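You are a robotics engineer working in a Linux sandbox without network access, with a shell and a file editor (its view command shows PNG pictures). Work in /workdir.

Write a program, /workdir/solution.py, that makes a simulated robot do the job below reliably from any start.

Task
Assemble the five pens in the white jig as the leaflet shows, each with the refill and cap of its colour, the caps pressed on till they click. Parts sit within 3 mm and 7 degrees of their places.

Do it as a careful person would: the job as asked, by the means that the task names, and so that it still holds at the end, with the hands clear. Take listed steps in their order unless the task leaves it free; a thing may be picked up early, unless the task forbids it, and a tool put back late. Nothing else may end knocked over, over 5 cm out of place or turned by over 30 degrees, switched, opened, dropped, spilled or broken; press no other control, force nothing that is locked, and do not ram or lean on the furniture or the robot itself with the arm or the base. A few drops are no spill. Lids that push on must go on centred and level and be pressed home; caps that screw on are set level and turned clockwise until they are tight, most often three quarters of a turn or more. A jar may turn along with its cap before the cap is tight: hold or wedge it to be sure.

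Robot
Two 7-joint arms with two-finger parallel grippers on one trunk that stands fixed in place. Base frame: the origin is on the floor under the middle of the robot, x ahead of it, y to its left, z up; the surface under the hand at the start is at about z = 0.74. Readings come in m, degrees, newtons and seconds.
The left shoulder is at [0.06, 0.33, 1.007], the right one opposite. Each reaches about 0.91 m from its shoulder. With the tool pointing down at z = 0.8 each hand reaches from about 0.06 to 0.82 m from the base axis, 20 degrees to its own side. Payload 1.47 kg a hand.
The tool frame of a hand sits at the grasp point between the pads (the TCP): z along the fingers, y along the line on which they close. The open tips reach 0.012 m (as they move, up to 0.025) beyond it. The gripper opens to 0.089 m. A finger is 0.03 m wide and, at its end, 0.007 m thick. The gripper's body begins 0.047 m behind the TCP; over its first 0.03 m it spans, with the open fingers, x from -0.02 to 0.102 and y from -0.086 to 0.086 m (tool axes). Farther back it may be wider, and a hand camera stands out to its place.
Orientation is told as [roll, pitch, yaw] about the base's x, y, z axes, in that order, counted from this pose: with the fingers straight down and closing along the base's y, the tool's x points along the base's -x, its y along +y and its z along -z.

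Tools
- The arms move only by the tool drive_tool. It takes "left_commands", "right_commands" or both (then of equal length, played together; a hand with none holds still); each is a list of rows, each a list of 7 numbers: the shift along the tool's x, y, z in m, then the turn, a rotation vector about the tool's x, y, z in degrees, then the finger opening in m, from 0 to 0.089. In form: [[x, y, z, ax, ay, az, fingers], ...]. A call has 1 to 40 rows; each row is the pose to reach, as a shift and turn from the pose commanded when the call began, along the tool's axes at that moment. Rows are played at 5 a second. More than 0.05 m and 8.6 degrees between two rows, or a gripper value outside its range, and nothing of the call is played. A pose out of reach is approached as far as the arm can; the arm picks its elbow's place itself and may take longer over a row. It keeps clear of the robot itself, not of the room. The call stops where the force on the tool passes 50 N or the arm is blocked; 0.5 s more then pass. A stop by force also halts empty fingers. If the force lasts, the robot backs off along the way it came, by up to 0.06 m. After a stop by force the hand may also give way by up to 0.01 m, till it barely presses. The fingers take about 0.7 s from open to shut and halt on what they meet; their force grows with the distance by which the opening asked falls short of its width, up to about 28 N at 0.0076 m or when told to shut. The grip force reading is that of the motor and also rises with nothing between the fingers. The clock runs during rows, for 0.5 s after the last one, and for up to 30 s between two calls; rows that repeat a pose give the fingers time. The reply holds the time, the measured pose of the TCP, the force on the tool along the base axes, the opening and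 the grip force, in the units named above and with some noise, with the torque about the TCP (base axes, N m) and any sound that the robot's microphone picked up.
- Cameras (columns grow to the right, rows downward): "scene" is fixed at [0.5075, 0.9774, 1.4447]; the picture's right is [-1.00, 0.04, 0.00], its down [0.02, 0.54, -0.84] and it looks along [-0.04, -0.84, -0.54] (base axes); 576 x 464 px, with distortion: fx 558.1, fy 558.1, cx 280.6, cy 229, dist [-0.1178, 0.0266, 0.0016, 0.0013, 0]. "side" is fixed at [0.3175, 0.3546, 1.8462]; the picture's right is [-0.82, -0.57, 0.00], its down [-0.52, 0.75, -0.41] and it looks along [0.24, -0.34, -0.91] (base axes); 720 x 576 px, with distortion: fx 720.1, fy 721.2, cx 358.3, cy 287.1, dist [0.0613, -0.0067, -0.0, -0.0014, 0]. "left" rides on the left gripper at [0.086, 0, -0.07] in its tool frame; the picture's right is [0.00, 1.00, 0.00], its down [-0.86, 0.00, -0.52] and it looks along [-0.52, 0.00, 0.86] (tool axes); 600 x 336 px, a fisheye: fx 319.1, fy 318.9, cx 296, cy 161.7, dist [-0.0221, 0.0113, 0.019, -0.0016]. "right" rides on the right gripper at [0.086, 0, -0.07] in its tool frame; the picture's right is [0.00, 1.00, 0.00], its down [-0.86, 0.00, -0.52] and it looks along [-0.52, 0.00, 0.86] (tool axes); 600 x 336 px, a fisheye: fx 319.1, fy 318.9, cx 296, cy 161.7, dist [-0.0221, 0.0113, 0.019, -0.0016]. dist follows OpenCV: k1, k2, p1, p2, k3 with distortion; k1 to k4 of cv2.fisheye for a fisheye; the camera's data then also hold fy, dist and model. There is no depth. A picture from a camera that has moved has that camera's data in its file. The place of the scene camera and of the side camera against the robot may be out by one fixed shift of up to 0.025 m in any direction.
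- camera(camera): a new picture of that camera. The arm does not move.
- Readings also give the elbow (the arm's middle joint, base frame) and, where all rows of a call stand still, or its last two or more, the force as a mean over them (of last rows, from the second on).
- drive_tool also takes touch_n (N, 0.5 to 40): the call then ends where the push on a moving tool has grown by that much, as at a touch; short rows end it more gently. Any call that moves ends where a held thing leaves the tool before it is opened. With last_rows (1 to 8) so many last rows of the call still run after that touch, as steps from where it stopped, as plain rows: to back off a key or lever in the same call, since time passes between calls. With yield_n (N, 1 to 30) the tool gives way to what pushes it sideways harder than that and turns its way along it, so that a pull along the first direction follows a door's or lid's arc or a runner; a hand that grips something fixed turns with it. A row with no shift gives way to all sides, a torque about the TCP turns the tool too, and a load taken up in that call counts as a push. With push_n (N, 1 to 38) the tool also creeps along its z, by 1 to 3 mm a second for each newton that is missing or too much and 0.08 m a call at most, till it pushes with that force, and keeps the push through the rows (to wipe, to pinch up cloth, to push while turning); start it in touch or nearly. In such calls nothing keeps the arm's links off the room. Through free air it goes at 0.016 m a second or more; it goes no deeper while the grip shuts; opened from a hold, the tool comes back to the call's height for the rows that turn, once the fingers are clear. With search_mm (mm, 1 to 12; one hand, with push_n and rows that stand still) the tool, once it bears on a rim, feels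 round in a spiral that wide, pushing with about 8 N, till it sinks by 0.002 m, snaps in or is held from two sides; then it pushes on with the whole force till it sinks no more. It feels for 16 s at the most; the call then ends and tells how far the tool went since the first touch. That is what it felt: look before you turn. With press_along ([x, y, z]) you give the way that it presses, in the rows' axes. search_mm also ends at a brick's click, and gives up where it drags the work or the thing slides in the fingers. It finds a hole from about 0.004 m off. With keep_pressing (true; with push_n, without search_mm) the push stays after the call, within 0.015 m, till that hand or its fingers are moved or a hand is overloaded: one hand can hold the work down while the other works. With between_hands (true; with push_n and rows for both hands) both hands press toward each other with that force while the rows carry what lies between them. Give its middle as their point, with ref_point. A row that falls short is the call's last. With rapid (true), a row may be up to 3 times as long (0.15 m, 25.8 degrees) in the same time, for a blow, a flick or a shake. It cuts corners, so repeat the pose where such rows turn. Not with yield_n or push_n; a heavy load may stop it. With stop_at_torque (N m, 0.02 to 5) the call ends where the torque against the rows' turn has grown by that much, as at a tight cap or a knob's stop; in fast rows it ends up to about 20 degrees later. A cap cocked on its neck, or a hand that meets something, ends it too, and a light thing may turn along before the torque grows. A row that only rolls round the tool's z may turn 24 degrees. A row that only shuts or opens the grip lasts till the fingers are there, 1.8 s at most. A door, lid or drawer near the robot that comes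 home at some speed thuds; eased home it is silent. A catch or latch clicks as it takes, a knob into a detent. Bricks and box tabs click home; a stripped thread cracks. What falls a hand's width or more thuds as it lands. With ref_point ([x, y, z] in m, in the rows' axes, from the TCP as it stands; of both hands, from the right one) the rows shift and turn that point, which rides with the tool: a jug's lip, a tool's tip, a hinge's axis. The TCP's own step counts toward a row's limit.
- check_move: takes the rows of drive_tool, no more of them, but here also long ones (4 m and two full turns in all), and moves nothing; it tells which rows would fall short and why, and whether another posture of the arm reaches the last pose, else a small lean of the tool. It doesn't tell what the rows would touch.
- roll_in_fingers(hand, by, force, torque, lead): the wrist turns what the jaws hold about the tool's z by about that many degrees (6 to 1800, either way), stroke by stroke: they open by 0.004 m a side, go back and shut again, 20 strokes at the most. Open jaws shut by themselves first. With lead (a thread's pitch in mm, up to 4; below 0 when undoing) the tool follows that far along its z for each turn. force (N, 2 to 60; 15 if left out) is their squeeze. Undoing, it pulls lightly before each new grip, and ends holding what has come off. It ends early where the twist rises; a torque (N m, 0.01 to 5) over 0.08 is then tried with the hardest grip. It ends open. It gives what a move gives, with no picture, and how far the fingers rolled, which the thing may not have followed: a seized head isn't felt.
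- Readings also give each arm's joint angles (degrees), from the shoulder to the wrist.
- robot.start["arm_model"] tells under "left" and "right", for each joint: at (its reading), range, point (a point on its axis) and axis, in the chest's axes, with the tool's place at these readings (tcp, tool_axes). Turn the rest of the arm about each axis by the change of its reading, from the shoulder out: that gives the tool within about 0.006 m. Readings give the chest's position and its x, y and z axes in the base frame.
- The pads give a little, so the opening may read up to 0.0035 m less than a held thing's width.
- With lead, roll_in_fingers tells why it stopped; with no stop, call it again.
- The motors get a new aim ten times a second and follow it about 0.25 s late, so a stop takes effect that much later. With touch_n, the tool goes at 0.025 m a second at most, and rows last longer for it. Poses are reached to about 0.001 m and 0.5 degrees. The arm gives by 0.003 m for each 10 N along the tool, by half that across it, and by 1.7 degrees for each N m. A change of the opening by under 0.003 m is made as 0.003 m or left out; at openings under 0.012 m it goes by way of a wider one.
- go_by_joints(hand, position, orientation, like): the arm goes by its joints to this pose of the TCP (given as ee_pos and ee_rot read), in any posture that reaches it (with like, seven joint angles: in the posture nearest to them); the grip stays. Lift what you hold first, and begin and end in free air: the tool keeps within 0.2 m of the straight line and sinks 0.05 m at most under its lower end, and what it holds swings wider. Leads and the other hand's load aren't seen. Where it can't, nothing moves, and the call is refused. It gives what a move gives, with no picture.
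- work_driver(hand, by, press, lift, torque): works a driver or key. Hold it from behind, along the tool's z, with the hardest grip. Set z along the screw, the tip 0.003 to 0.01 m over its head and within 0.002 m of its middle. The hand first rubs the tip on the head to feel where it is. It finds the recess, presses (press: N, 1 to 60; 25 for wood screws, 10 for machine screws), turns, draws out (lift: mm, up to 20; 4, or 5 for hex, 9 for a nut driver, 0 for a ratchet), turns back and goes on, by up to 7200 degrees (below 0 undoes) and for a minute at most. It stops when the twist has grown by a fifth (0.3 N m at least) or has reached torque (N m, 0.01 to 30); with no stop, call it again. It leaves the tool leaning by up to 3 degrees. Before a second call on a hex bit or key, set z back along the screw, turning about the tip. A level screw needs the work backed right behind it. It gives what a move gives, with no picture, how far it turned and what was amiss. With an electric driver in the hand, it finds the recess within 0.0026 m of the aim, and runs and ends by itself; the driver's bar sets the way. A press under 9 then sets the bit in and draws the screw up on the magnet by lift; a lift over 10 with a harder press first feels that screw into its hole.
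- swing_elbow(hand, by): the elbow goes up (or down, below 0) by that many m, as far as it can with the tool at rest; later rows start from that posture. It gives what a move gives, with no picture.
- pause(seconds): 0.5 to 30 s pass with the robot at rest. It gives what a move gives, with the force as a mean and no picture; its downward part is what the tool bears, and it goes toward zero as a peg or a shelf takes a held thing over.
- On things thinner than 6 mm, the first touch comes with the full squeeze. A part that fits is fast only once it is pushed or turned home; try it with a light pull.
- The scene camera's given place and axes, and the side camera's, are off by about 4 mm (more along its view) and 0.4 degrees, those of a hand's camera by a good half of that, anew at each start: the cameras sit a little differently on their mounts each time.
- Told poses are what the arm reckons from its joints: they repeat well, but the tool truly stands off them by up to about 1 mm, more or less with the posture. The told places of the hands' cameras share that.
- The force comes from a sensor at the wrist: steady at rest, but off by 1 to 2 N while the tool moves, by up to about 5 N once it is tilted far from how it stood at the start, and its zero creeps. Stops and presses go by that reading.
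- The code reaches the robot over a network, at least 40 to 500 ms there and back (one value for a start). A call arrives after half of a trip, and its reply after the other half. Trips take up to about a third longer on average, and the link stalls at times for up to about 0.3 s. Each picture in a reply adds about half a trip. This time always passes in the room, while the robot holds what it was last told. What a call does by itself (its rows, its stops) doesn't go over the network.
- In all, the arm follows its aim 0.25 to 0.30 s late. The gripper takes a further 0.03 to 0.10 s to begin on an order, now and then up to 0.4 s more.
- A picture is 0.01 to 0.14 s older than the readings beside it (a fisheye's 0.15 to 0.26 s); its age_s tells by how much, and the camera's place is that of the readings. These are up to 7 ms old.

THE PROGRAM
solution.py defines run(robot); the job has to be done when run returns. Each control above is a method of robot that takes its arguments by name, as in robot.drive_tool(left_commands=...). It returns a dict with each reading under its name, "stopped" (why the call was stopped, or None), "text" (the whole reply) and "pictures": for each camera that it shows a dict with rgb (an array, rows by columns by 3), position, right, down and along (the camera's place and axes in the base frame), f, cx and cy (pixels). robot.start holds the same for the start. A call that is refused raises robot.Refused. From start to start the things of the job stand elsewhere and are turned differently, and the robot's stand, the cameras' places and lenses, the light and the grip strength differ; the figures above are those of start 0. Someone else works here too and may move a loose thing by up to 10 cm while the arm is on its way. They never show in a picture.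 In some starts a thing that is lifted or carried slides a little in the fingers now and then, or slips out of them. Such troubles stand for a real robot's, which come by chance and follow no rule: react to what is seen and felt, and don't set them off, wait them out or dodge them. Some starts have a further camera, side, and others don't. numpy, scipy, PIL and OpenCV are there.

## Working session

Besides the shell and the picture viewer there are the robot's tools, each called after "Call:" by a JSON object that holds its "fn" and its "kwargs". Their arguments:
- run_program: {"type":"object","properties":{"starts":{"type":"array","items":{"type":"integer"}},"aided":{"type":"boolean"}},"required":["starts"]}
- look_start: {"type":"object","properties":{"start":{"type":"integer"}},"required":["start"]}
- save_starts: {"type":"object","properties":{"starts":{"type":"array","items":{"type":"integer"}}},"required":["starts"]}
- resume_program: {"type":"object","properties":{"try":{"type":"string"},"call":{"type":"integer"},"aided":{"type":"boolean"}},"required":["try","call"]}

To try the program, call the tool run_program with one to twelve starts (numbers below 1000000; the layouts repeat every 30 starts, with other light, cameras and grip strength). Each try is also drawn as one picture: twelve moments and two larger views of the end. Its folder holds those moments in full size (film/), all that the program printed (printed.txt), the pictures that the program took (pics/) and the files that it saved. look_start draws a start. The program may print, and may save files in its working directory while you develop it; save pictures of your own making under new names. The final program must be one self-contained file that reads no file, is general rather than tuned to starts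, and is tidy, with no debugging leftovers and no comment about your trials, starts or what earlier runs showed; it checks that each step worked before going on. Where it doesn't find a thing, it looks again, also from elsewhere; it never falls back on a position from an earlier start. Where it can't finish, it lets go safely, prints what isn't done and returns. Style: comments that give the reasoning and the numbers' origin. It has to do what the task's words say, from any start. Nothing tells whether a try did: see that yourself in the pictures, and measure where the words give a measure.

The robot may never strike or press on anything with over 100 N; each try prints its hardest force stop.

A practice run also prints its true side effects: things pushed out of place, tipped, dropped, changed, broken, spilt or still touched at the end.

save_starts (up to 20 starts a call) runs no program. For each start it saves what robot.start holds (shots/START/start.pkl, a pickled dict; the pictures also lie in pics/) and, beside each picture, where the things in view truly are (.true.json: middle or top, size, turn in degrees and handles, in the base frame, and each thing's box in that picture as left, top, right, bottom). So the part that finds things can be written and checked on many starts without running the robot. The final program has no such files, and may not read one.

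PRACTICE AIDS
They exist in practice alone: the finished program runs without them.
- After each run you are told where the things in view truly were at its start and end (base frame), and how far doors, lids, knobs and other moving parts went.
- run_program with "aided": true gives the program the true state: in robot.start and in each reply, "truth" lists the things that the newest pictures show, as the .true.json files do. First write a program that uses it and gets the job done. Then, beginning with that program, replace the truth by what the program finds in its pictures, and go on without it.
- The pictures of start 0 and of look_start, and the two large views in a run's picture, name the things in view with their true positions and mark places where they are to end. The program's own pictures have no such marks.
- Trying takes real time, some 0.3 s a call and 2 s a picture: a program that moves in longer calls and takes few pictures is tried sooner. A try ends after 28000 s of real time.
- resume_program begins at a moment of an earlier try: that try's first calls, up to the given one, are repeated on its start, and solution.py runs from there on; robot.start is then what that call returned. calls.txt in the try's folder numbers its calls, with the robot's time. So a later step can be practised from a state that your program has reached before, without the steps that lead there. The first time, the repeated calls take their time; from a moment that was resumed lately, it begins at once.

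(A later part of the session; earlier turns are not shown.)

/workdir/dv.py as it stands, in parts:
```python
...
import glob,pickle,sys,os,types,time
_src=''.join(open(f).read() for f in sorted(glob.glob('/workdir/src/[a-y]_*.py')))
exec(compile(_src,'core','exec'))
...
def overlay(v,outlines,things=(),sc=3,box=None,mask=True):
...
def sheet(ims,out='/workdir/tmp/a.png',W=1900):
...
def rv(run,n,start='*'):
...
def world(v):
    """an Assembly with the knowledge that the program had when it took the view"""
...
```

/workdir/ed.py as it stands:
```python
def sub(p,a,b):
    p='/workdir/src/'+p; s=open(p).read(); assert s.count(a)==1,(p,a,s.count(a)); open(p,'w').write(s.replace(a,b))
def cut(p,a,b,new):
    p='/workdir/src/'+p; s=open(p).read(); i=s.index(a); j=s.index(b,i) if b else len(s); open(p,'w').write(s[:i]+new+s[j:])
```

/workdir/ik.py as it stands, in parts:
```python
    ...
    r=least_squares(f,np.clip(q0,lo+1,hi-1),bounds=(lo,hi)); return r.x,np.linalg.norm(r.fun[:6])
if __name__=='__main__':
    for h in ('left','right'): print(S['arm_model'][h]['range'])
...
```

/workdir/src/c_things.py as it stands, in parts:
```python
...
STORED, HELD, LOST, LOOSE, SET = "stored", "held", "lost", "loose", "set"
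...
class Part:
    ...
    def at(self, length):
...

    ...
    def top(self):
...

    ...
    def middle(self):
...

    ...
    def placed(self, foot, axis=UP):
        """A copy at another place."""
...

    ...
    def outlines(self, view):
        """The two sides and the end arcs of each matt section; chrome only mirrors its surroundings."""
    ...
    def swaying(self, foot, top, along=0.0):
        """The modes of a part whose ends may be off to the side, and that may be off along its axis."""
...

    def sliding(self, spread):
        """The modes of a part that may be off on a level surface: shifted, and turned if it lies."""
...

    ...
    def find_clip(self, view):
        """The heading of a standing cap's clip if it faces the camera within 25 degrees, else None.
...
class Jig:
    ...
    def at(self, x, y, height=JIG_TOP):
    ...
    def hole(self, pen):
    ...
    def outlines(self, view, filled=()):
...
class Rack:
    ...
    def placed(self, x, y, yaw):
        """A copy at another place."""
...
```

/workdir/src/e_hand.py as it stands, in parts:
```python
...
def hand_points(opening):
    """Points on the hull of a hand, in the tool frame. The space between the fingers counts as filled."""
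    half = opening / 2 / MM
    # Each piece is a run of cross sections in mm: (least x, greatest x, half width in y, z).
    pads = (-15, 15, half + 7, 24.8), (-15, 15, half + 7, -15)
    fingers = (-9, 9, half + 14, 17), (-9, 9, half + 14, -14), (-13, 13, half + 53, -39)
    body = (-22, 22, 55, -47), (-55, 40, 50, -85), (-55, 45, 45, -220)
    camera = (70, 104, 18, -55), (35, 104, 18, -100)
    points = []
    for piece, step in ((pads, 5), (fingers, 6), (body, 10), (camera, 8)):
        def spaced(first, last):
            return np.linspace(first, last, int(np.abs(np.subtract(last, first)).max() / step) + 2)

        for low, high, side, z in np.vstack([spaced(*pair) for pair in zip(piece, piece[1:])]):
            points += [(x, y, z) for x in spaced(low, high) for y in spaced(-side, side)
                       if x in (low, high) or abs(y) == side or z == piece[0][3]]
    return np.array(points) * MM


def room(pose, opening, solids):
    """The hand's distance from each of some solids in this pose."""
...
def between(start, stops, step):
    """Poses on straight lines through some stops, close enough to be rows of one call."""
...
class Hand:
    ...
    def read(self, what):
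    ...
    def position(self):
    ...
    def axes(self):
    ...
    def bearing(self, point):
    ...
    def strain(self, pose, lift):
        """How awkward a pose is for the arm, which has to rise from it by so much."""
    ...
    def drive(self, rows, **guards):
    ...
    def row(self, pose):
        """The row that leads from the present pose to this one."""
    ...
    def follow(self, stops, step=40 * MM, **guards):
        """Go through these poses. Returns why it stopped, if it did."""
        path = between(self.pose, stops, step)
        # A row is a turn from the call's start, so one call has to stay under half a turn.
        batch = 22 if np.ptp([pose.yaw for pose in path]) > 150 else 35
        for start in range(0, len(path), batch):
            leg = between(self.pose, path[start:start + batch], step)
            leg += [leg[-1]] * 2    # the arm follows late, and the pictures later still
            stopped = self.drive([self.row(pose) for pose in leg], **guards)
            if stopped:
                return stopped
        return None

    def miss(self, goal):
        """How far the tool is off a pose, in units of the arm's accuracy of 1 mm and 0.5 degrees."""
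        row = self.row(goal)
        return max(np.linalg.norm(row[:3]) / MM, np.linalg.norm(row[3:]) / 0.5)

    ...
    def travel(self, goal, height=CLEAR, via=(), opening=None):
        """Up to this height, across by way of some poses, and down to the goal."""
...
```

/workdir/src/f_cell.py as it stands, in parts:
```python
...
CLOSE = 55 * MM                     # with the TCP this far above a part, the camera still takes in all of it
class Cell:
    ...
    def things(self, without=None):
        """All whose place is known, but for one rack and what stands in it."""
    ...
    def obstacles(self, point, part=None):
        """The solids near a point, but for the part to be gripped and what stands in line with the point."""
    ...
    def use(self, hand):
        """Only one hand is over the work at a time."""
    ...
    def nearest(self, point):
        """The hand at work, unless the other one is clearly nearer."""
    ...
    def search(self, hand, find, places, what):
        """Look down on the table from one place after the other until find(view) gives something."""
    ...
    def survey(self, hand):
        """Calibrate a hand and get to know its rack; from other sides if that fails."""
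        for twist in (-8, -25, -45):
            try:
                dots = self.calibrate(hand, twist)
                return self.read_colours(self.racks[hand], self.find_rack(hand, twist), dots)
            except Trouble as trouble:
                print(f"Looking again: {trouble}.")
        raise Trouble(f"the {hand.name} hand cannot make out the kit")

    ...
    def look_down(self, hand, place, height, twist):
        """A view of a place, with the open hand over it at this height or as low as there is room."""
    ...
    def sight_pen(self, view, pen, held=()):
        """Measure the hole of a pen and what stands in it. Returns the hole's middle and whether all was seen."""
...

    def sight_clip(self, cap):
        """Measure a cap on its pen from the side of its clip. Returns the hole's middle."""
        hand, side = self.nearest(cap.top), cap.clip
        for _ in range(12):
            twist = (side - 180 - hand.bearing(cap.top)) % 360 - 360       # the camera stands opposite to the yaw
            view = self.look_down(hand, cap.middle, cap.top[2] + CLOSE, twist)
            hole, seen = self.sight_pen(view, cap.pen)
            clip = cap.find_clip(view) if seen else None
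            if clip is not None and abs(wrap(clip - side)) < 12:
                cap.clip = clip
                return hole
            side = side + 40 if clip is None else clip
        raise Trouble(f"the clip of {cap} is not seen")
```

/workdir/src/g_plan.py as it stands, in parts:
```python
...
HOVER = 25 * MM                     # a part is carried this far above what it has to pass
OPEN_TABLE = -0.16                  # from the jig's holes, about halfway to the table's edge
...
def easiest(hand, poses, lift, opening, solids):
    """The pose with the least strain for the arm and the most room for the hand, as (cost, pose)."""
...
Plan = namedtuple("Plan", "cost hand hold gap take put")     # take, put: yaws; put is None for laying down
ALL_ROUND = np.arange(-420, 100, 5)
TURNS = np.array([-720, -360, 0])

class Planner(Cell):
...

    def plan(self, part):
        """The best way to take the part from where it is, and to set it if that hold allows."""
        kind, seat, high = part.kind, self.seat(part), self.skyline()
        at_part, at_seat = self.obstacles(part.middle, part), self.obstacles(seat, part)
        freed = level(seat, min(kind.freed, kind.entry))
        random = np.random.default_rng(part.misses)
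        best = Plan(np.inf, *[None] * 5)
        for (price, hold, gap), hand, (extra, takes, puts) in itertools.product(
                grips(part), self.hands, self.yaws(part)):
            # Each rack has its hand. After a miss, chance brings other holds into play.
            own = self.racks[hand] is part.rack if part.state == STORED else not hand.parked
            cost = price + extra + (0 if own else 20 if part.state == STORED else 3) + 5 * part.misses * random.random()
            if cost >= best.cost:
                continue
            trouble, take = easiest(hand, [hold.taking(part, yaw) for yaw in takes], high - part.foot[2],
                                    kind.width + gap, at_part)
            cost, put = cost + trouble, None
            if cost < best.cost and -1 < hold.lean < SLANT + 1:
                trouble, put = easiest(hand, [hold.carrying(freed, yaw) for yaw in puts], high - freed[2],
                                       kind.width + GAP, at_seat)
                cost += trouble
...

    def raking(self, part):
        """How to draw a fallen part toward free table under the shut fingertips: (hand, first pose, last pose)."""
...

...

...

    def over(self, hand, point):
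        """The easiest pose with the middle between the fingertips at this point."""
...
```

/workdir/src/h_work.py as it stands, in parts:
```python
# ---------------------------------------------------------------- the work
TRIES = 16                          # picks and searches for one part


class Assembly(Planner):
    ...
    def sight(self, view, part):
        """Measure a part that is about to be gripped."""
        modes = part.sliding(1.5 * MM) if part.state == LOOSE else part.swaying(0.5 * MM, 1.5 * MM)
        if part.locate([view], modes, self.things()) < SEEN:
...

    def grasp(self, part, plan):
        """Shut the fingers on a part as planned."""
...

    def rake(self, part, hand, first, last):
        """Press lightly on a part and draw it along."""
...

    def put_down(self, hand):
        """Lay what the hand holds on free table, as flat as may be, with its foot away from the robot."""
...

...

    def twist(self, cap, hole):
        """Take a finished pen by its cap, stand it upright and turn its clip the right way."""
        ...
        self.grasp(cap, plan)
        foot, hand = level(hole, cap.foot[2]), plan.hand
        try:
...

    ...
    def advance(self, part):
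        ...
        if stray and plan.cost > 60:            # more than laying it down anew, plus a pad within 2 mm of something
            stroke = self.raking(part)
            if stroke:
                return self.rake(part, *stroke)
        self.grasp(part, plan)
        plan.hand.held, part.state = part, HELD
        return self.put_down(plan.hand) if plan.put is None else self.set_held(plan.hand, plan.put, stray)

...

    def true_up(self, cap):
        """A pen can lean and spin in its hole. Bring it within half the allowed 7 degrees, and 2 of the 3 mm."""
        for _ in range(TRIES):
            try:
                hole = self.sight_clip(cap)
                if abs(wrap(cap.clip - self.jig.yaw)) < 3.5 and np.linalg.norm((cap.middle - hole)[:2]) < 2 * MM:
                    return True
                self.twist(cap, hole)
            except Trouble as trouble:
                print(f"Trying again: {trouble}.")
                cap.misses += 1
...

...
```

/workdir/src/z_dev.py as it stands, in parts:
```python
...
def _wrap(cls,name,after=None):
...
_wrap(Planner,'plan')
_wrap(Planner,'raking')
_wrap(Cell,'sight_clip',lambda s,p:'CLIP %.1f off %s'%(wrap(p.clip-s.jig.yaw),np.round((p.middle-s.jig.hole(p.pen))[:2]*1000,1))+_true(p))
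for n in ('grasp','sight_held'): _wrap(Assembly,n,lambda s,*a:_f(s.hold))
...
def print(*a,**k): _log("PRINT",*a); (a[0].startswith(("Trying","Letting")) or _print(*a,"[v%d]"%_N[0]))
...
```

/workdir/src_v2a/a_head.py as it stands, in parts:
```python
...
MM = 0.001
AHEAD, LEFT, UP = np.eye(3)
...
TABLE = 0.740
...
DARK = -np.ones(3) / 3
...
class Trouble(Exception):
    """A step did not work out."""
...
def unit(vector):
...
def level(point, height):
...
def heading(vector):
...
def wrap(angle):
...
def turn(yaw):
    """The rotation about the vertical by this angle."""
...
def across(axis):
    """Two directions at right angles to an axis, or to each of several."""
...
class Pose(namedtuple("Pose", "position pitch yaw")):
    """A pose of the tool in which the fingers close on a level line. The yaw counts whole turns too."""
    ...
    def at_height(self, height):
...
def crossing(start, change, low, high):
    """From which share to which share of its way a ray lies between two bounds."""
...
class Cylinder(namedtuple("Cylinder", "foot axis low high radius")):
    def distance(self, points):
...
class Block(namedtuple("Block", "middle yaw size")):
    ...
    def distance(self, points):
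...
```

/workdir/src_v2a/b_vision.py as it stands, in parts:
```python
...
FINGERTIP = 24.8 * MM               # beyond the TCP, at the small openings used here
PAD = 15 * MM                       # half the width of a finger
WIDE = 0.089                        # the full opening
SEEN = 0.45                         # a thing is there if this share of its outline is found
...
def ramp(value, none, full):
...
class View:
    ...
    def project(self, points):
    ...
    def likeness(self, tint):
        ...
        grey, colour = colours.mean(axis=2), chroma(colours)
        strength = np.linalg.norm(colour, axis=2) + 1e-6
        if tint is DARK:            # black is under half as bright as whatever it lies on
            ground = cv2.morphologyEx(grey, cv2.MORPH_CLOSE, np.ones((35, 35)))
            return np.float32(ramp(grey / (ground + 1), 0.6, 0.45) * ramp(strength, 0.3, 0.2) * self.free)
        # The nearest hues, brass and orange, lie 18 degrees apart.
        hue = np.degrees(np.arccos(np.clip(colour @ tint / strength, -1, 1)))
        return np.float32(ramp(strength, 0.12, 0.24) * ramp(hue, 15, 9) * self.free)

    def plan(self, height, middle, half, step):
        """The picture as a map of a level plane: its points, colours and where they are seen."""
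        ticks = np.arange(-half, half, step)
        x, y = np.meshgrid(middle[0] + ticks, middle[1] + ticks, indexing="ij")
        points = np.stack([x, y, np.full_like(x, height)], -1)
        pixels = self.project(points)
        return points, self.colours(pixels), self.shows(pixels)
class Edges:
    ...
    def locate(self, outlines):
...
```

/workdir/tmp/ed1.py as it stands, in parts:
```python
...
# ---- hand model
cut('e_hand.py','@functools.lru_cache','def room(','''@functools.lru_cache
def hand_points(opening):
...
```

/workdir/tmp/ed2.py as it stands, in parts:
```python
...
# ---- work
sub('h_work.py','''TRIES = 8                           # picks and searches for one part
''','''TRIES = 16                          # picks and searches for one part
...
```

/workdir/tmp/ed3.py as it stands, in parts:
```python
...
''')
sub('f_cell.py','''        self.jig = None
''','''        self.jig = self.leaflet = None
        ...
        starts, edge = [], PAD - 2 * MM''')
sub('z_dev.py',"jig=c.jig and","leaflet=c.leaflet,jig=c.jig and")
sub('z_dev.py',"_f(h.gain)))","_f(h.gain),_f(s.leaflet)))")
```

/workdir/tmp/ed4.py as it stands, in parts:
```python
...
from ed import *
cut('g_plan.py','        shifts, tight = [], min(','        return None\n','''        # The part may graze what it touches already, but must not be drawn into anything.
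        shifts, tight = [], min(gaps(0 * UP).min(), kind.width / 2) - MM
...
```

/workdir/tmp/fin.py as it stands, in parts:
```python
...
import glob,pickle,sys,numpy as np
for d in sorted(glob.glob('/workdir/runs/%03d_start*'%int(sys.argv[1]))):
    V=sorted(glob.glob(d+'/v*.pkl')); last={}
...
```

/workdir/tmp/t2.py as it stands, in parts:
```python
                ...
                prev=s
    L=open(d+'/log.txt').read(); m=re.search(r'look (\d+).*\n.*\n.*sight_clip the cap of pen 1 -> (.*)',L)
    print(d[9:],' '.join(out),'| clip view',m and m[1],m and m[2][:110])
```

```bash
cd /workdir && cp -r src src_v2b && python3 - <<'E'
from ed import *
# rows
cut('e_hand.py',"        for start in range(0, len(path), batch):","    def miss(",'''        while path:
            path[:1] = between(self.pose, path[:1], step)       # in case the arm lags
            leg, path = path[:batch], path[batch:]
            leg += [leg[-1]] * 2    # the arm follows late, and the pictures later still
            stopped = self.drive([self.row(pose) for pose in leg], **guards)
            if stopped:
                return stopped
        return None

''')
# likeness
cut('b_vision.py',"        strength = np.linalg.norm(colour, axis=2) + 1e-6","    def plan(",'''        if tint is DARK:            # black is under half as bright as whatever it lies on
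            ground = cv2.morphologyEx(grey, cv2.MORPH_CLOSE, np.ones((35, 35)))
            like = ramp(grey / (ground + 1), 0.6, 0.45) * ramp(np.linalg.norm(colour, axis=2), 0.3, 0.2)
        else:
            # Grey stays under a strength of 0.04; green falls to 0.1 in the shade or seen at a glance.
            # The nearest hues, brass and orange, lie 18 degrees apart. Blur ends at half the strength nearby.
            strength = colour @ tint
            hue = np.degrees(np.arctan2(np.linalg.norm(np.cross(colour, tint), axis=2) - 0.02, strength))
            nearby = cv2.dilate(np.maximum(strength, 0.05), np.ones((5, 5)))
            like = ramp(strength, 0.05, 0.11) * ramp(hue, 13, 7) * ramp(strength / nearby, 0.25, 0.45)
        return np.float32(like * self.free)

''')
# two-view cap
cut('f_cell.py',"    def sight_clip(self, cap):",None,'''    def sight_cap(self, cap):
        """Measure a cap on its pen: the clip from its own side, the lean from there and from across."""
        hand, side = self.nearest(cap.top), cap.clip
        for _ in range(12):
            twist = (side - 180 - hand.bearing(cap.top)) % 360 - 360       # the camera stands opposite to the yaw
            view = self.look_down(hand, cap.middle, cap.top[2] + CLOSE, twist)
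            clip = cap.find_clip(view) if self.sight_pen(view, cap.pen)[1] else None
            if clip is not None and abs(wrap(clip - side)) < 12:
                other = self.look_down(hand, cap.middle, cap.top[2] + CLOSE, twist + (75 if twist < -100 else -75))
                if cap.locate([view, other], cap.swaying(2 * MM, 3 * MM), self.things()) > SEEN:
                    cap.clip = cap.find_clip(view) or clip
                    return
            side = side + 40 if clip is None else clip
        raise Trouble(f"the clip of {cap} is not seen")


''')
sub('h_work.py',"modes = part.sliding(1.5 * MM) if part.state == LOOSE else part.swaying(0.5 * MM, 1.5 * MM)","modes = part.swaying(0.5 * MM, 1.5 * MM) if part.state == STORED else part.sliding(1.5 * MM)")
sub('h_work.py',"def twist(self, cap, hole):","def twist(self, cap):")
sub('h_work.py',"foot, hand = level(hole, cap.foot[2]), plan.hand","foot, hand = level(cap.at(PIVOT - cap.foot[2]), cap.foot[2]), plan.hand")
sub('h_work.py',"TRIES = 16                          # picks and searches for one part\n","TRIES = 16                          # picks and searches for one part\nPIVOT = TABLE + 22 * MM             # a pen rocks in its hole about this height\n")
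cut('h_work.py',"    def true_up(self, cap):","            except Trouble as trouble:\n                print(f\"Trying again: {trouble}.\")\n                cap.misses",'''    def true_up(self, cap):
        """A pen can spin and lean in its hole. Bring its cap within half of the allowed 7 degrees and 3 mm."""
        for _ in range(TRIES):
            try:
                self.sight_cap(cap)
                aside = np.linalg.norm(cap.axis[:2]) * (cap.middle[2] - PIVOT)
                if abs(wrap(cap.clip - self.jig.yaw)) < 3.5 and aside < 1.5 * MM:
                    return True
                self.twist(cap)
''')
# strokes
cut('g_plan.py',"    def raking(self, part):","    def over(",'''    def outward(self, part, solids, ways):
        """Level shifts along these headings that bring a fallen part nearer to free table, the best first."""
        line, open_table = part.at(np.linspace(0, part.kind.length, 12)), self.jig.at(OPEN_TABLE, 0, TABLE)

        def gaps(shift):
            return np.min([solid.distance(line + shift) for solid in solids], axis=0)

        def worth(shift):
            """50 mm from all else a part is free."""
            return (np.minimum(gaps(shift), 50 * MM).mean() - 0.03 * np.linalg.norm(shift)
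                    - 0.1 * np.linalg.norm(part.middle + shift - open_table))

        # The part may graze what it touches already, but must not be driven into anything.
        shifts, tight, present = [], min(gaps(0 * UP).min(), part.kind.width / 2) - MM, worth(0 * UP)
        for way in ways:
            steps = np.outer(np.cumsum(np.arange(4, 20)) * MM, turn(way)[:, 0])
            shifts += itertools.takewhile(lambda shift: gaps(shift).min() > tight, steps)
        return sorted((shift for shift in shifts if worth(shift) > present + MM), key=worth, reverse=True)

    def stroke(self, tips, crossing, shift, sink, solids):
        """A free way for the shut fingertips from this point by this shift, with their width along crossing."""
        ways = [(hand, Pose(tips + FINGERTIP * UP, 0, yaw))
                for hand in self.hands for yaw in heading(crossing) + np.arange(-540, 181, 180)]
        for hand, first in sorted(ways, key=lambda way: way[0].strain(way[1], HOVER) + 3 * way[0].parked):
            path = between(first, [first.at(first.position + shift)], 10 * MM)
            if all(easiest(hand, [pose], HOVER, 0, solids)[1] for pose in [first, *path[::-1]]):
                return Stroke(hand, first, path[-1], sink)
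        return None

    def pushing(self, part):
        """How to push a fallen part along with the back of a finger."""
        solids = self.obstacles(part.middle, part)
        walls = {round(heading(part.axis)), *(solid.yaw for solid in solids if isinstance(solid, Block))}
        # It keeps its course only if pushed within 25 degrees of lengthwise or crosswise.
        ways = [wall + quarter for wall in walls for quarter in range(0, 360, 90)
                if not 0.42 < abs(part.axis @ turn(wall + quarter)[:, 0]) < 0.9]
        for shift, aside in itertools.product(self.outward(part, solids, ways), ASIDE):
            ahead, left, _ = turn(heading(shift)).T
            along = part.axis @ ahead
            aim = part.foot if part.upright or along > 0.5 else part.top if along < -0.5 else part.middle
            tips, run_up = aim + aside * left - part.bulge * UP, 0 * UP
            while room(Pose(tips - run_up + FINGERTIP * UP, 0, heading(left)), 0, part.solids().values()).min() < 3 * MM:
                run_up = run_up + MM * ahead
            stroke = self.stroke(tips - run_up, left, shift + 3 * MM * ahead, -MM, solids)
            if stroke:
                return stroke
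        return None

    def rolling(self, part):
        """How to roll a fallen part along under the fingertips, which press on it with about 3 N."""
        solids, kind, side = self.obstacles(part.middle, part), part.kind, across(part.axis)[0]
        stations = [kind.length] if part.upright else kind.length * np.array([0.5, 0.35, 0.65, 0.2, 0.8])
        starts = [(aside, part.at(station) + part.bulge * UP + aside * side) for aside in ASIDE for station in stations]
        starts = [(aside, tips) for aside, tips in starts if self.stroke(tips, side, 0 * UP, 0, solids)]
        for shift, (aside, tips) in itertools.product(self.outward(part, solids, heading(side) + ALL_ROUND[::3][:24]),
                                                      starts):
            roll = shift @ side     # what rolls goes half as far as the fingertips, and falls back under them
            if abs(aside + roll) < max(PAD - 3 * MM, abs(aside) + 0.1 * MM):
                stroke = self.stroke(tips, side, shift + roll * side, 2.5 * MM, solids)
                if stroke:
                    return stroke
        return None

''')
sub('g_plan.py',"heading(side) + ALL_ROUND[::3][:24]),\n                                                      starts):","ways), starts):")
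sub('g_plan.py',"        for shift, (aside, tips) in itertools","        ways = heading(side) + np.arange(0, 360, 10)\n        for shift, (aside, tips) in itertools")
sub('g_plan.py',"ALL_ROUND = np.arange(-420, 100, 5)\n",'''Stroke = namedtuple("Stroke", "hand first last sink")        # sink: how far it goes on below the first touch
ASIDE = np.array([0, 6, -6, 11, -11, 14, -14]) * MM          # beside a wall only a finger's edge gets at a part
ALL_ROUND = np.arange(-420, 100, 5)
''')
cut('h_work.py',"    def rake(self","    def put_down",'''    def shove(self, part, stroke):
        """Feel down with the shut fingertips, and draw them along at that height."""
        hand, first, last, sink = stroke
        self.use(hand).travel(first.at(first.position + HOVER * UP), opening=0)
        hand.follow([first.at(first.position - 4 * MM * UP)], 2 * MM, touch_n=3)
        if hand.position[2] > first.position[2] + 5 * MM:
            raise Trouble(f"the fingers met something near {part}")
        height = hand.position[2] - sink
        hand.follow([first.at_height(height), last.at_height(height)], 5 * MM, touch_n=10)
        part.foot, part.state, part.misses = hand.position, LOST, part.misses + 1

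''')
cut('h_work.py',"            stroke = self.raking(part)","        self.grasp(part, plan)\n        plan.hand.held",'''            # Where one way has not freed the part, the other gets its turn.
            for way in (self.pushing, self.rolling)[::1 if part.misses % 2 else -1]:
                stroke = way(part)
                if stroke:
                    return self.shove(part, stroke)
''')
sub('z_dev.py',"_wrap(Planner,'raking')","_wrap(Planner,'rolling'); _wrap(Planner,'pushing')")
sub('z_dev.py',"'rake')","'shove')")
sub('z_dev.py',"_wrap(Cell,'sight_clip',lambda s,p:'CLIP %.1f off %s'%(wrap(p.clip-s.jig.yaw),np.round((p.middle-s.jig.hole(p.pen))[:2]*1000,1))","_wrap(Cell,'sight_cap',lambda s,p:'CLIP %.1f off %s'%(wrap(p.clip-s.jig.yaw),np.round(p.axis[:2]*(p.middle[2]-PIVOT)*1000,1))")
E
cat > tmp/rk.py <<'E'
import sys; sys.path.insert(0,'/workdir')
from dv import *
import re
def cases(run):
    for d in sorted(glob.glob('/workdir/runs/%03d_start*'%run)):
        st=d.split('start')[1]; n=0; seen=[]; L=open(d+'/log.txt').read().split('\n')
        for i,l in enumerate(L):
            m=re.search(r'look (\d+)',l)
            if m: n=int(m[1])
            m=re.search(r'seek the (\w+) of pen (\d) -> True .*\[loose mid \[(.*?)\] ax \[(.*?)\]',l)
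            if m:
                mid=np.array(m[3].split(),float)
                if any(np.linalg.norm(mid-x)<0.02 for x in seen): continue
                seen.append(mid); c=world(rv(run,n,st)); p=[p for p in c.parts if p.kind.name==m[1] and p.pen==int(m[2])-1][0]
                p.axis=unit(np.array(m[4].split(),float)); p.foot=mid-p.axis*p.kind.length/2; p.state=LOOSE; p.misses=1
                if run==20: c.leaflet={"13":.206,"11":.082,"7":.136}.get(st,.2)
                m=re.search(r'plan .* -> \(([\w.]+)',L[i+1])
                yield st,n,c,p,float(m[1]) if m and run>20 else None
if __name__=='__main__':
 for run in map(int,sys.argv[1:]):
  for st,n,c,p,cost in cases(run):
    if cost is None: cost=c.plan(p).cost
    if cost<60: continue
    s='%d:%s:%d %s %s ax%s cost %.0f'%(run,st,n,p.kind.name,np.round((p.middle-level(c.jig.middle,TABLE))*1000).astype(int),p.axis.round(1),cost)
    for f in (c.pushing,c.rolling):
        t=time.time(); r=f(p); s+='\n    '+f.__name__+' '+(str((r[0].name[0],np.round((r[1].position-p.middle)*1000).astype(int),round(r[1].yaw),np.round((r[2].position-r[1].position)*1000).astype(int))) if r else 'none')+' (%.0fs)'%(time.time()-t)
        if r: s+=' then cost %.0f'%c.plan(p.placed(p.foot+(r[2].position-r[1].position)*(0.95 if r[3]<0 else 0.5),p.axis)).cost if not setattr(p,'state',LOST) and not setattr(p,'state',LOOSE) else ''
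    print(s.replace('array',''),flush=True)
E
sed -i 's/c.plan(p.placed(p.foot+(r\[2\].position-r\[1\].position)\*(0.95 if r\[3\]<0 else 0.5),p.axis)).cost if not.*$/after(c,p,r)/; s/^def cases/def after(c,p,r):\n    f=p.foot; p.foot=f+(r[2].position-r[1].position)*(0.95 if r[3]<0 else 0.5); k=c.plan(p).cost; p.foot=f; return k\ndef cases/' tmp/rk.py; python3 tmp/rk.py 22 20
```

```text
22:11:40 barrel [65 77  7] ax[ 0.4 -0.9  0. ] cost inf
    pushing none (1s)
    rolling ('l', ([ 0,  0, 32]), -337, ([-20,  45,   0])) (0s) then cost inf
22:11:56 barrel [ 52 103   7] ax[ 0.4 -0.9 -0. ] cost inf
    pushing ('l', ([ 14, -59,  18]), -337, ([-10,  23,   0])) (0s) then cost 40
    rolling ('l', ([ 0,  0, 32]), -337, ([-2, 23,  0])) (0s) then cost inf
22:2:129 cap [-51 -43   7] ax[-0.3 -1.   0. ] cost inf
    pushing none (6s)
    rolling ('r', ([-8, -7, 32]), -17, ([-13,  -3,   0])) (1s) then cost inf
22:24:81 refill [ -29 -135    6] ax[1.  0.2 0. ] cost inf
    pushing none (6s)
    rolling ('r', ([-17,  11,  27]), -78, ([-180,  -39,    0])) (1s) then cost 34
22:24:105 refill [ -52 -138    5] ax[1.  0.3 0. ] cost inf
    pushing none (7s)
    rolling ('r', ([-4, 13, 28]), -74, ([-21,  -6,   0])) (4s) then cost inf
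22:24:121 refill [ -78 -150    3] ax[ 1.   0.2 -0. ] cost inf
    pushing none (11s)
    rolling none (1s)
22:7:115 ring [-15 -78  58] ax[ 1.  0. -0.] cost 102
    pushing ('r', ([-11,  26,  16]), 0, ([  0, -63,   0])) (3s) then cost 34
    rolling ('r', ([ 0, 14, 33]), -90, ([-147,    0,    0])) (1s) then cost 30
22:9:167 cap [  30 -283   21] ax[-0.2 -1.  -0. ] cost 83
    pushing ('r', ([ -7, -49,  18]), 0, ([ 0, 25,  0])) (6s) then cost 59
    rolling ('r', ([16,  6, 32]), -14, ([-17,  24,   0])) (14s) then cost 58
22:9:187 cap [  16 -245   21] ax[-0.3 -0.9  0. ] cost 73
    pushing none (7s)
    rolling none (24s)
20:10:40 barrel [-26 130   7] ax[-0.9 -0.5 -0. ] cost inf
    pushing none (1s)
    rolling ('l', ([ 0,  0, 32]), -63, ([-147,  -76,    0])) (0s) then cost 13
20:11:69 barrel [  9 211  45] ax[-0.8 -0.6  0. ] cost inf
    pushing ('l', ([47, 39, 18]), -56, ([-10,  -7,   0])) (1s) then cost 32
    rolling ('l', ([-18, -19,  32]), -56, ([-153, -103,    0])) (0s) then cost 13
20:11:211 cap [-58 -17   7] ax[-0. -1.  0.] cost inf
    pushing ('r', ([ 4, 49, 18]), -11, ([-16, -86,   0])) (6s) then cost 19
    rolling ('l', ([  5, -18,  32]), -182, ([-34, -13,   0])) (1s) then cost 54
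20:13:122 refill [27 15  3] ax[-0.  1.  0.] cost inf
    pushing none (6s)
    rolling none (1s)
20:13:178 refill [110 146   3] ax[ 1. -0.  0.] cost inf
    pushing none (4s)
    rolling none (0s)
20:7:36 barrel [-67  79   7] ax[-0.1 -1.   0. ] cost inf
    pushing none (6s)
    rolling ('r', ([ 12, -15,  32]), -9, ([-59, -60,   0])) (0s) then cost 19
20:7:233 cap [   7 -213   21] ax[-1.   0.3 -0. ] cost inf
    pushing ('r', ([49, -2, 18]), -103, ([-182,   42,    0])) (0s) then cost 19
    rolling ('r', ([ 2,  6, 32]), -107, ([-176,   53,    0])) (0s) then cost inf
20:8:32 barrel [-47 -92   7] ax[ 0.3 -1.  -0. ] cost inf
    pushing none (5s)
    rolling ('r', ([-9, 11, 32]), 15, ([-43, 159,   0])) (1s) then cost inf
20:9:44 barrel [ 13 156   7] ax[-1.   0.2  0. ] cost inf
    pushing ('l', ([61, -8, 18]), -89, ([-187,   -4,    0])) (0s) then cost 23
    rolling ('l', ([25, -5, 32]), -282, ([ 54, -32,   0])) (0s) then cost inf
20:9:155 ring [-21 157   9] ax[ 0.2  1.  -0. ] cost 71
    pushing ('l', ([27, -5, 16]), -88, ([-150,   -5,    0])) (0s) then cost 17
    rolling none (0s)
```

```bash
cd /workdir && cat > tmp/t3.py <<'E'
import sys; sys.path.insert(0,'/workdir')
from dv import *
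import re
ims=[]
for st,n in (('2',60),('2',117)):
  for k in range(n,n+8):
    v=rv(22,k,st)
    if 0.013<v.opening<0.03: break
  for x in (0.015,0.0):
    y,z=np.meshgrid(np.arange(-5,55,0.125),np.arange(30,-45,-0.125)); P=np.stack([x+0*y,(y*MM+v.opening/2),z*MM],-1)
    px=v.project(v.position+P@v.axes.T).astype(np.float32); im=cv2.remap(v.rgb[...,::-1].copy(),px,None,cv2.INTER_CUBIC); im=(255*(im/255.)**0.5).astype(np.uint8)
    for g in range(0,55,5): cv2.line(im,((g+5)*8,0),((g+5)*8,8 if g%10 else 600),(0,255,255),1); cv2.putText(im,str(g),((g+5)*8,595),0,0.4,(0,255,255)) if g%10==0 else 0
    for g in range(-40,30,10): cv2.line(im,(0,(30-g)*8),(480,(30-g)*8),(0,255,255),1); cv2.putText(im,str(g),(0,(30-g)*8),0,0.4,(0,255,255))
    ims.append(im)
sheet(ims[:2])
E
python3 tmp/t3.py
```

```text
(no output)
```

View /workdir/tmp/a.png

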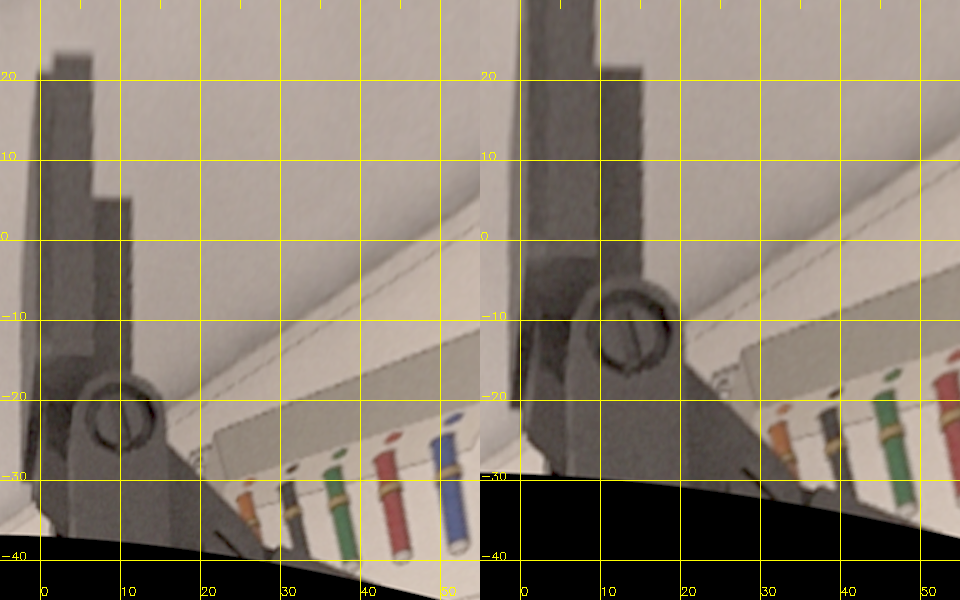

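```bash
cd /workdir && cat > tmp/t3.py <<'E'
import sys; sys.path.insert(0,'/workdir')
from dv import *
ims=[]
V=[rv(22,k,'2') for k in range(20,130)]
a=[v for v in V if 0.013<v.opening<0.016 and v.d['hand']=='left'][3]; b=[v for v in V if v.opening>0.08 and v.d['hand']=='left'][2]
for v in (a,b):
  for x in (0.015,0.009,0.004):
    dz=-12*(v.opening/WIDE)**3
    y,z=np.meshgrid(np.arange(-5,25,0.0833),np.arange(30,-5,-0.0833)); P=np.stack([x+0*y,(y*MM+v.opening/2),(z+dz)*MM],-1)
    px=v.project(v.position+P@v.axes.T).astype(np.float32); im=cv2.remap(v.rgb[...,::-1].copy(),px,None,cv2.INTER_CUBIC); im=(255*(im/255.)**0.5).astype(np.uint8)
    for g in range(0,25,5): cv2.line(im,((g+5)*12,0),((g+5)*12,600),(0,255,255),1); cv2.putText(im,str(g),((g+5)*12,415),0,0.4,(0,255,255))
    for g in range(0,30,5): cv2.line(im,(0,(30-g)*12),(480,(30-g)*12),(0,255,255),1); cv2.putText(im,str(g),(0,(30-g)*12),0,0.4,(0,255,255))
    ims.append(im)
sheet(ims,W=1100)
E
python3 tmp/t3.py
```

```text
(no output)
```

View /workdir/tmp/a.png

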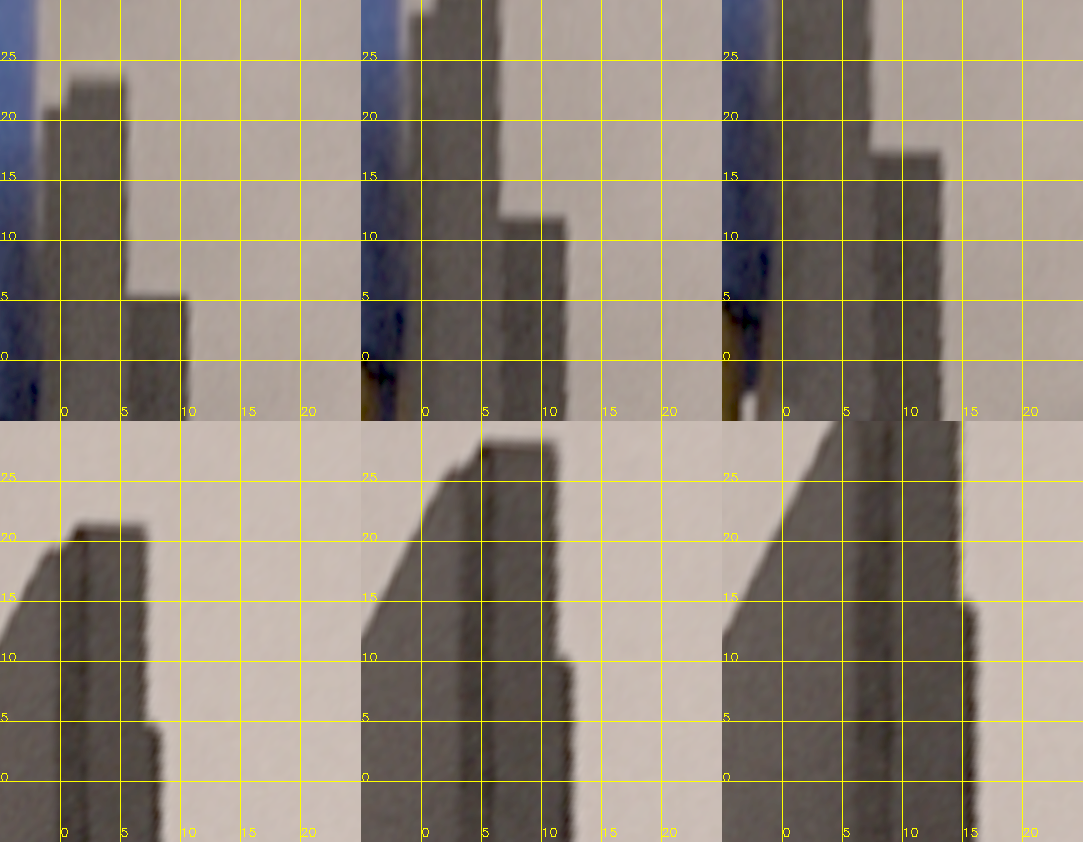

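```bash
cd /workdir && python3 - <<'E'
from ed import *
sub('e_hand.py',"fingers = (-9, 9, half + 14, 17), (-9, 9, half + 14, -14),","fingers = (-9, 9, half + 13, 12.5), (-9, 9, half + 13, -14),")
cut('g_plan.py',"            tips, run_up = aim","            if stroke:\n                return stroke\n        return None\n\n    def rolling",'''            tips = aim + aside * left - part.bulge * UP
            while room(Pose(tips + (FINGERTIP + 3 * MM) * UP, 0, heading(left)), 0, part.solids().values()).min() < MM:
                tips = tips - MM * ahead
            stroke = self.stroke(tips - 2 * MM * ahead, left, shift + 3 * MM * ahead, -MM, solids)
''')
E
python3 tmp/rk.py 22 20 | grep -v "^    rolling" | paste - - | cut -c1-150; python3 ov.py 20:13 2 - 178:refill:1 2>&1 | tail -1; python3 - <<'E'
from dv import *
ims=[]
for n in (175,176,177,178):
    v=rv(20,n,'13'); c=world(v); r=c.racks[c.left]; ims.append(overlay(v,r.outlines(v),[],1,None,False))
sheet([cv2.resize(i,None,fx=1.5,fy=1.5) for i in ims])
E
```

```text
22:11:40 barrel [65 77  7] ax[ 0.4 -0.9  0. ] cost inf	    pushing none (1s)
22:11:56 barrel [ 52 103   7] ax[ 0.4 -0.9 -0. ] cost inf	    pushing ('l', ([ 11, -53,  18]), -337, ([-10,  23,   0])) (0s) then cost 40
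22:2:129 cap [-51 -43   7] ax[-0.3 -1.   0. ] cost inf	    pushing none (5s)
22:24:81 refill [ -29 -135    6] ax[1.  0.2 0. ] cost inf	    pushing none (6s)
22:24:105 refill [ -52 -138    5] ax[1.  0.3 0. ] cost inf	    pushing none (6s)
22:24:121 refill [ -78 -150    3] ax[ 1.   0.2 -0. ] cost inf	    pushing none (10s)
22:7:115 ring [-15 -78  58] ax[ 1.  0. -0.] cost 102	    pushing ('r', ([-6, 23, 16]), -13, ([-14, -61,   0])) (3s) then cost 32
22:9:167 cap [  30 -283   21] ax[-0.2 -1.  -0. ] cost 83	    pushing none (5s)
22:9:187 cap [  16 -245   21] ax[-0.3 -0.9  0. ] cost 73	    pushing none (6s)
20:10:40 barrel [-26 130   7] ax[-0.9 -0.5 -0. ] cost inf	    pushing none (1s)
20:11:69 barrel [  9 211  45] ax[-0.8 -0.6  0. ] cost inf	    pushing none (1s)
20:11:211 cap [-58 -17   7] ax[-0. -1.  0.] cost inf	    pushing ('r', ([-3, 42, 18]), -11, ([-16, -86,   0])) (5s) then cost 19
20:13:122 refill [27 15  3] ax[-0.  1.  0.] cost inf	    pushing none (6s)
20:13:178 refill [110 146   3] ax[ 1. -0.  0.] cost inf	    pushing none (3s)
20:7:36 barrel [-67  79   7] ax[-0.1 -1.   0. ] cost inf	    pushing none (5s)
20:7:233 cap [   7 -213   21] ax[-1.   0.3 -0. ] cost inf	    pushing ('r', ([42, -1, 18]), -103, ([-182,   42,    0])) (0s) then cost 19
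20:8:32 barrel [-47 -92   7] ax[ 0.3 -1.  -0. ] cost inf	    pushing none (5s)
20:9:44 barrel [ 13 156   7] ax[-1.   0.2  0. ] cost inf	    pushing ('l', ([53, -8, 18]), -89, ([-187,   -4,    0])) (0s) then cost 23
20:9:155 ring [-21 157   9] ax[ 0.2  1.  -0. ] cost 71	    pushing ('l', ([23, -5, 16]), -88, ([-150,   -5,    0])) (0s) then cost 16
```

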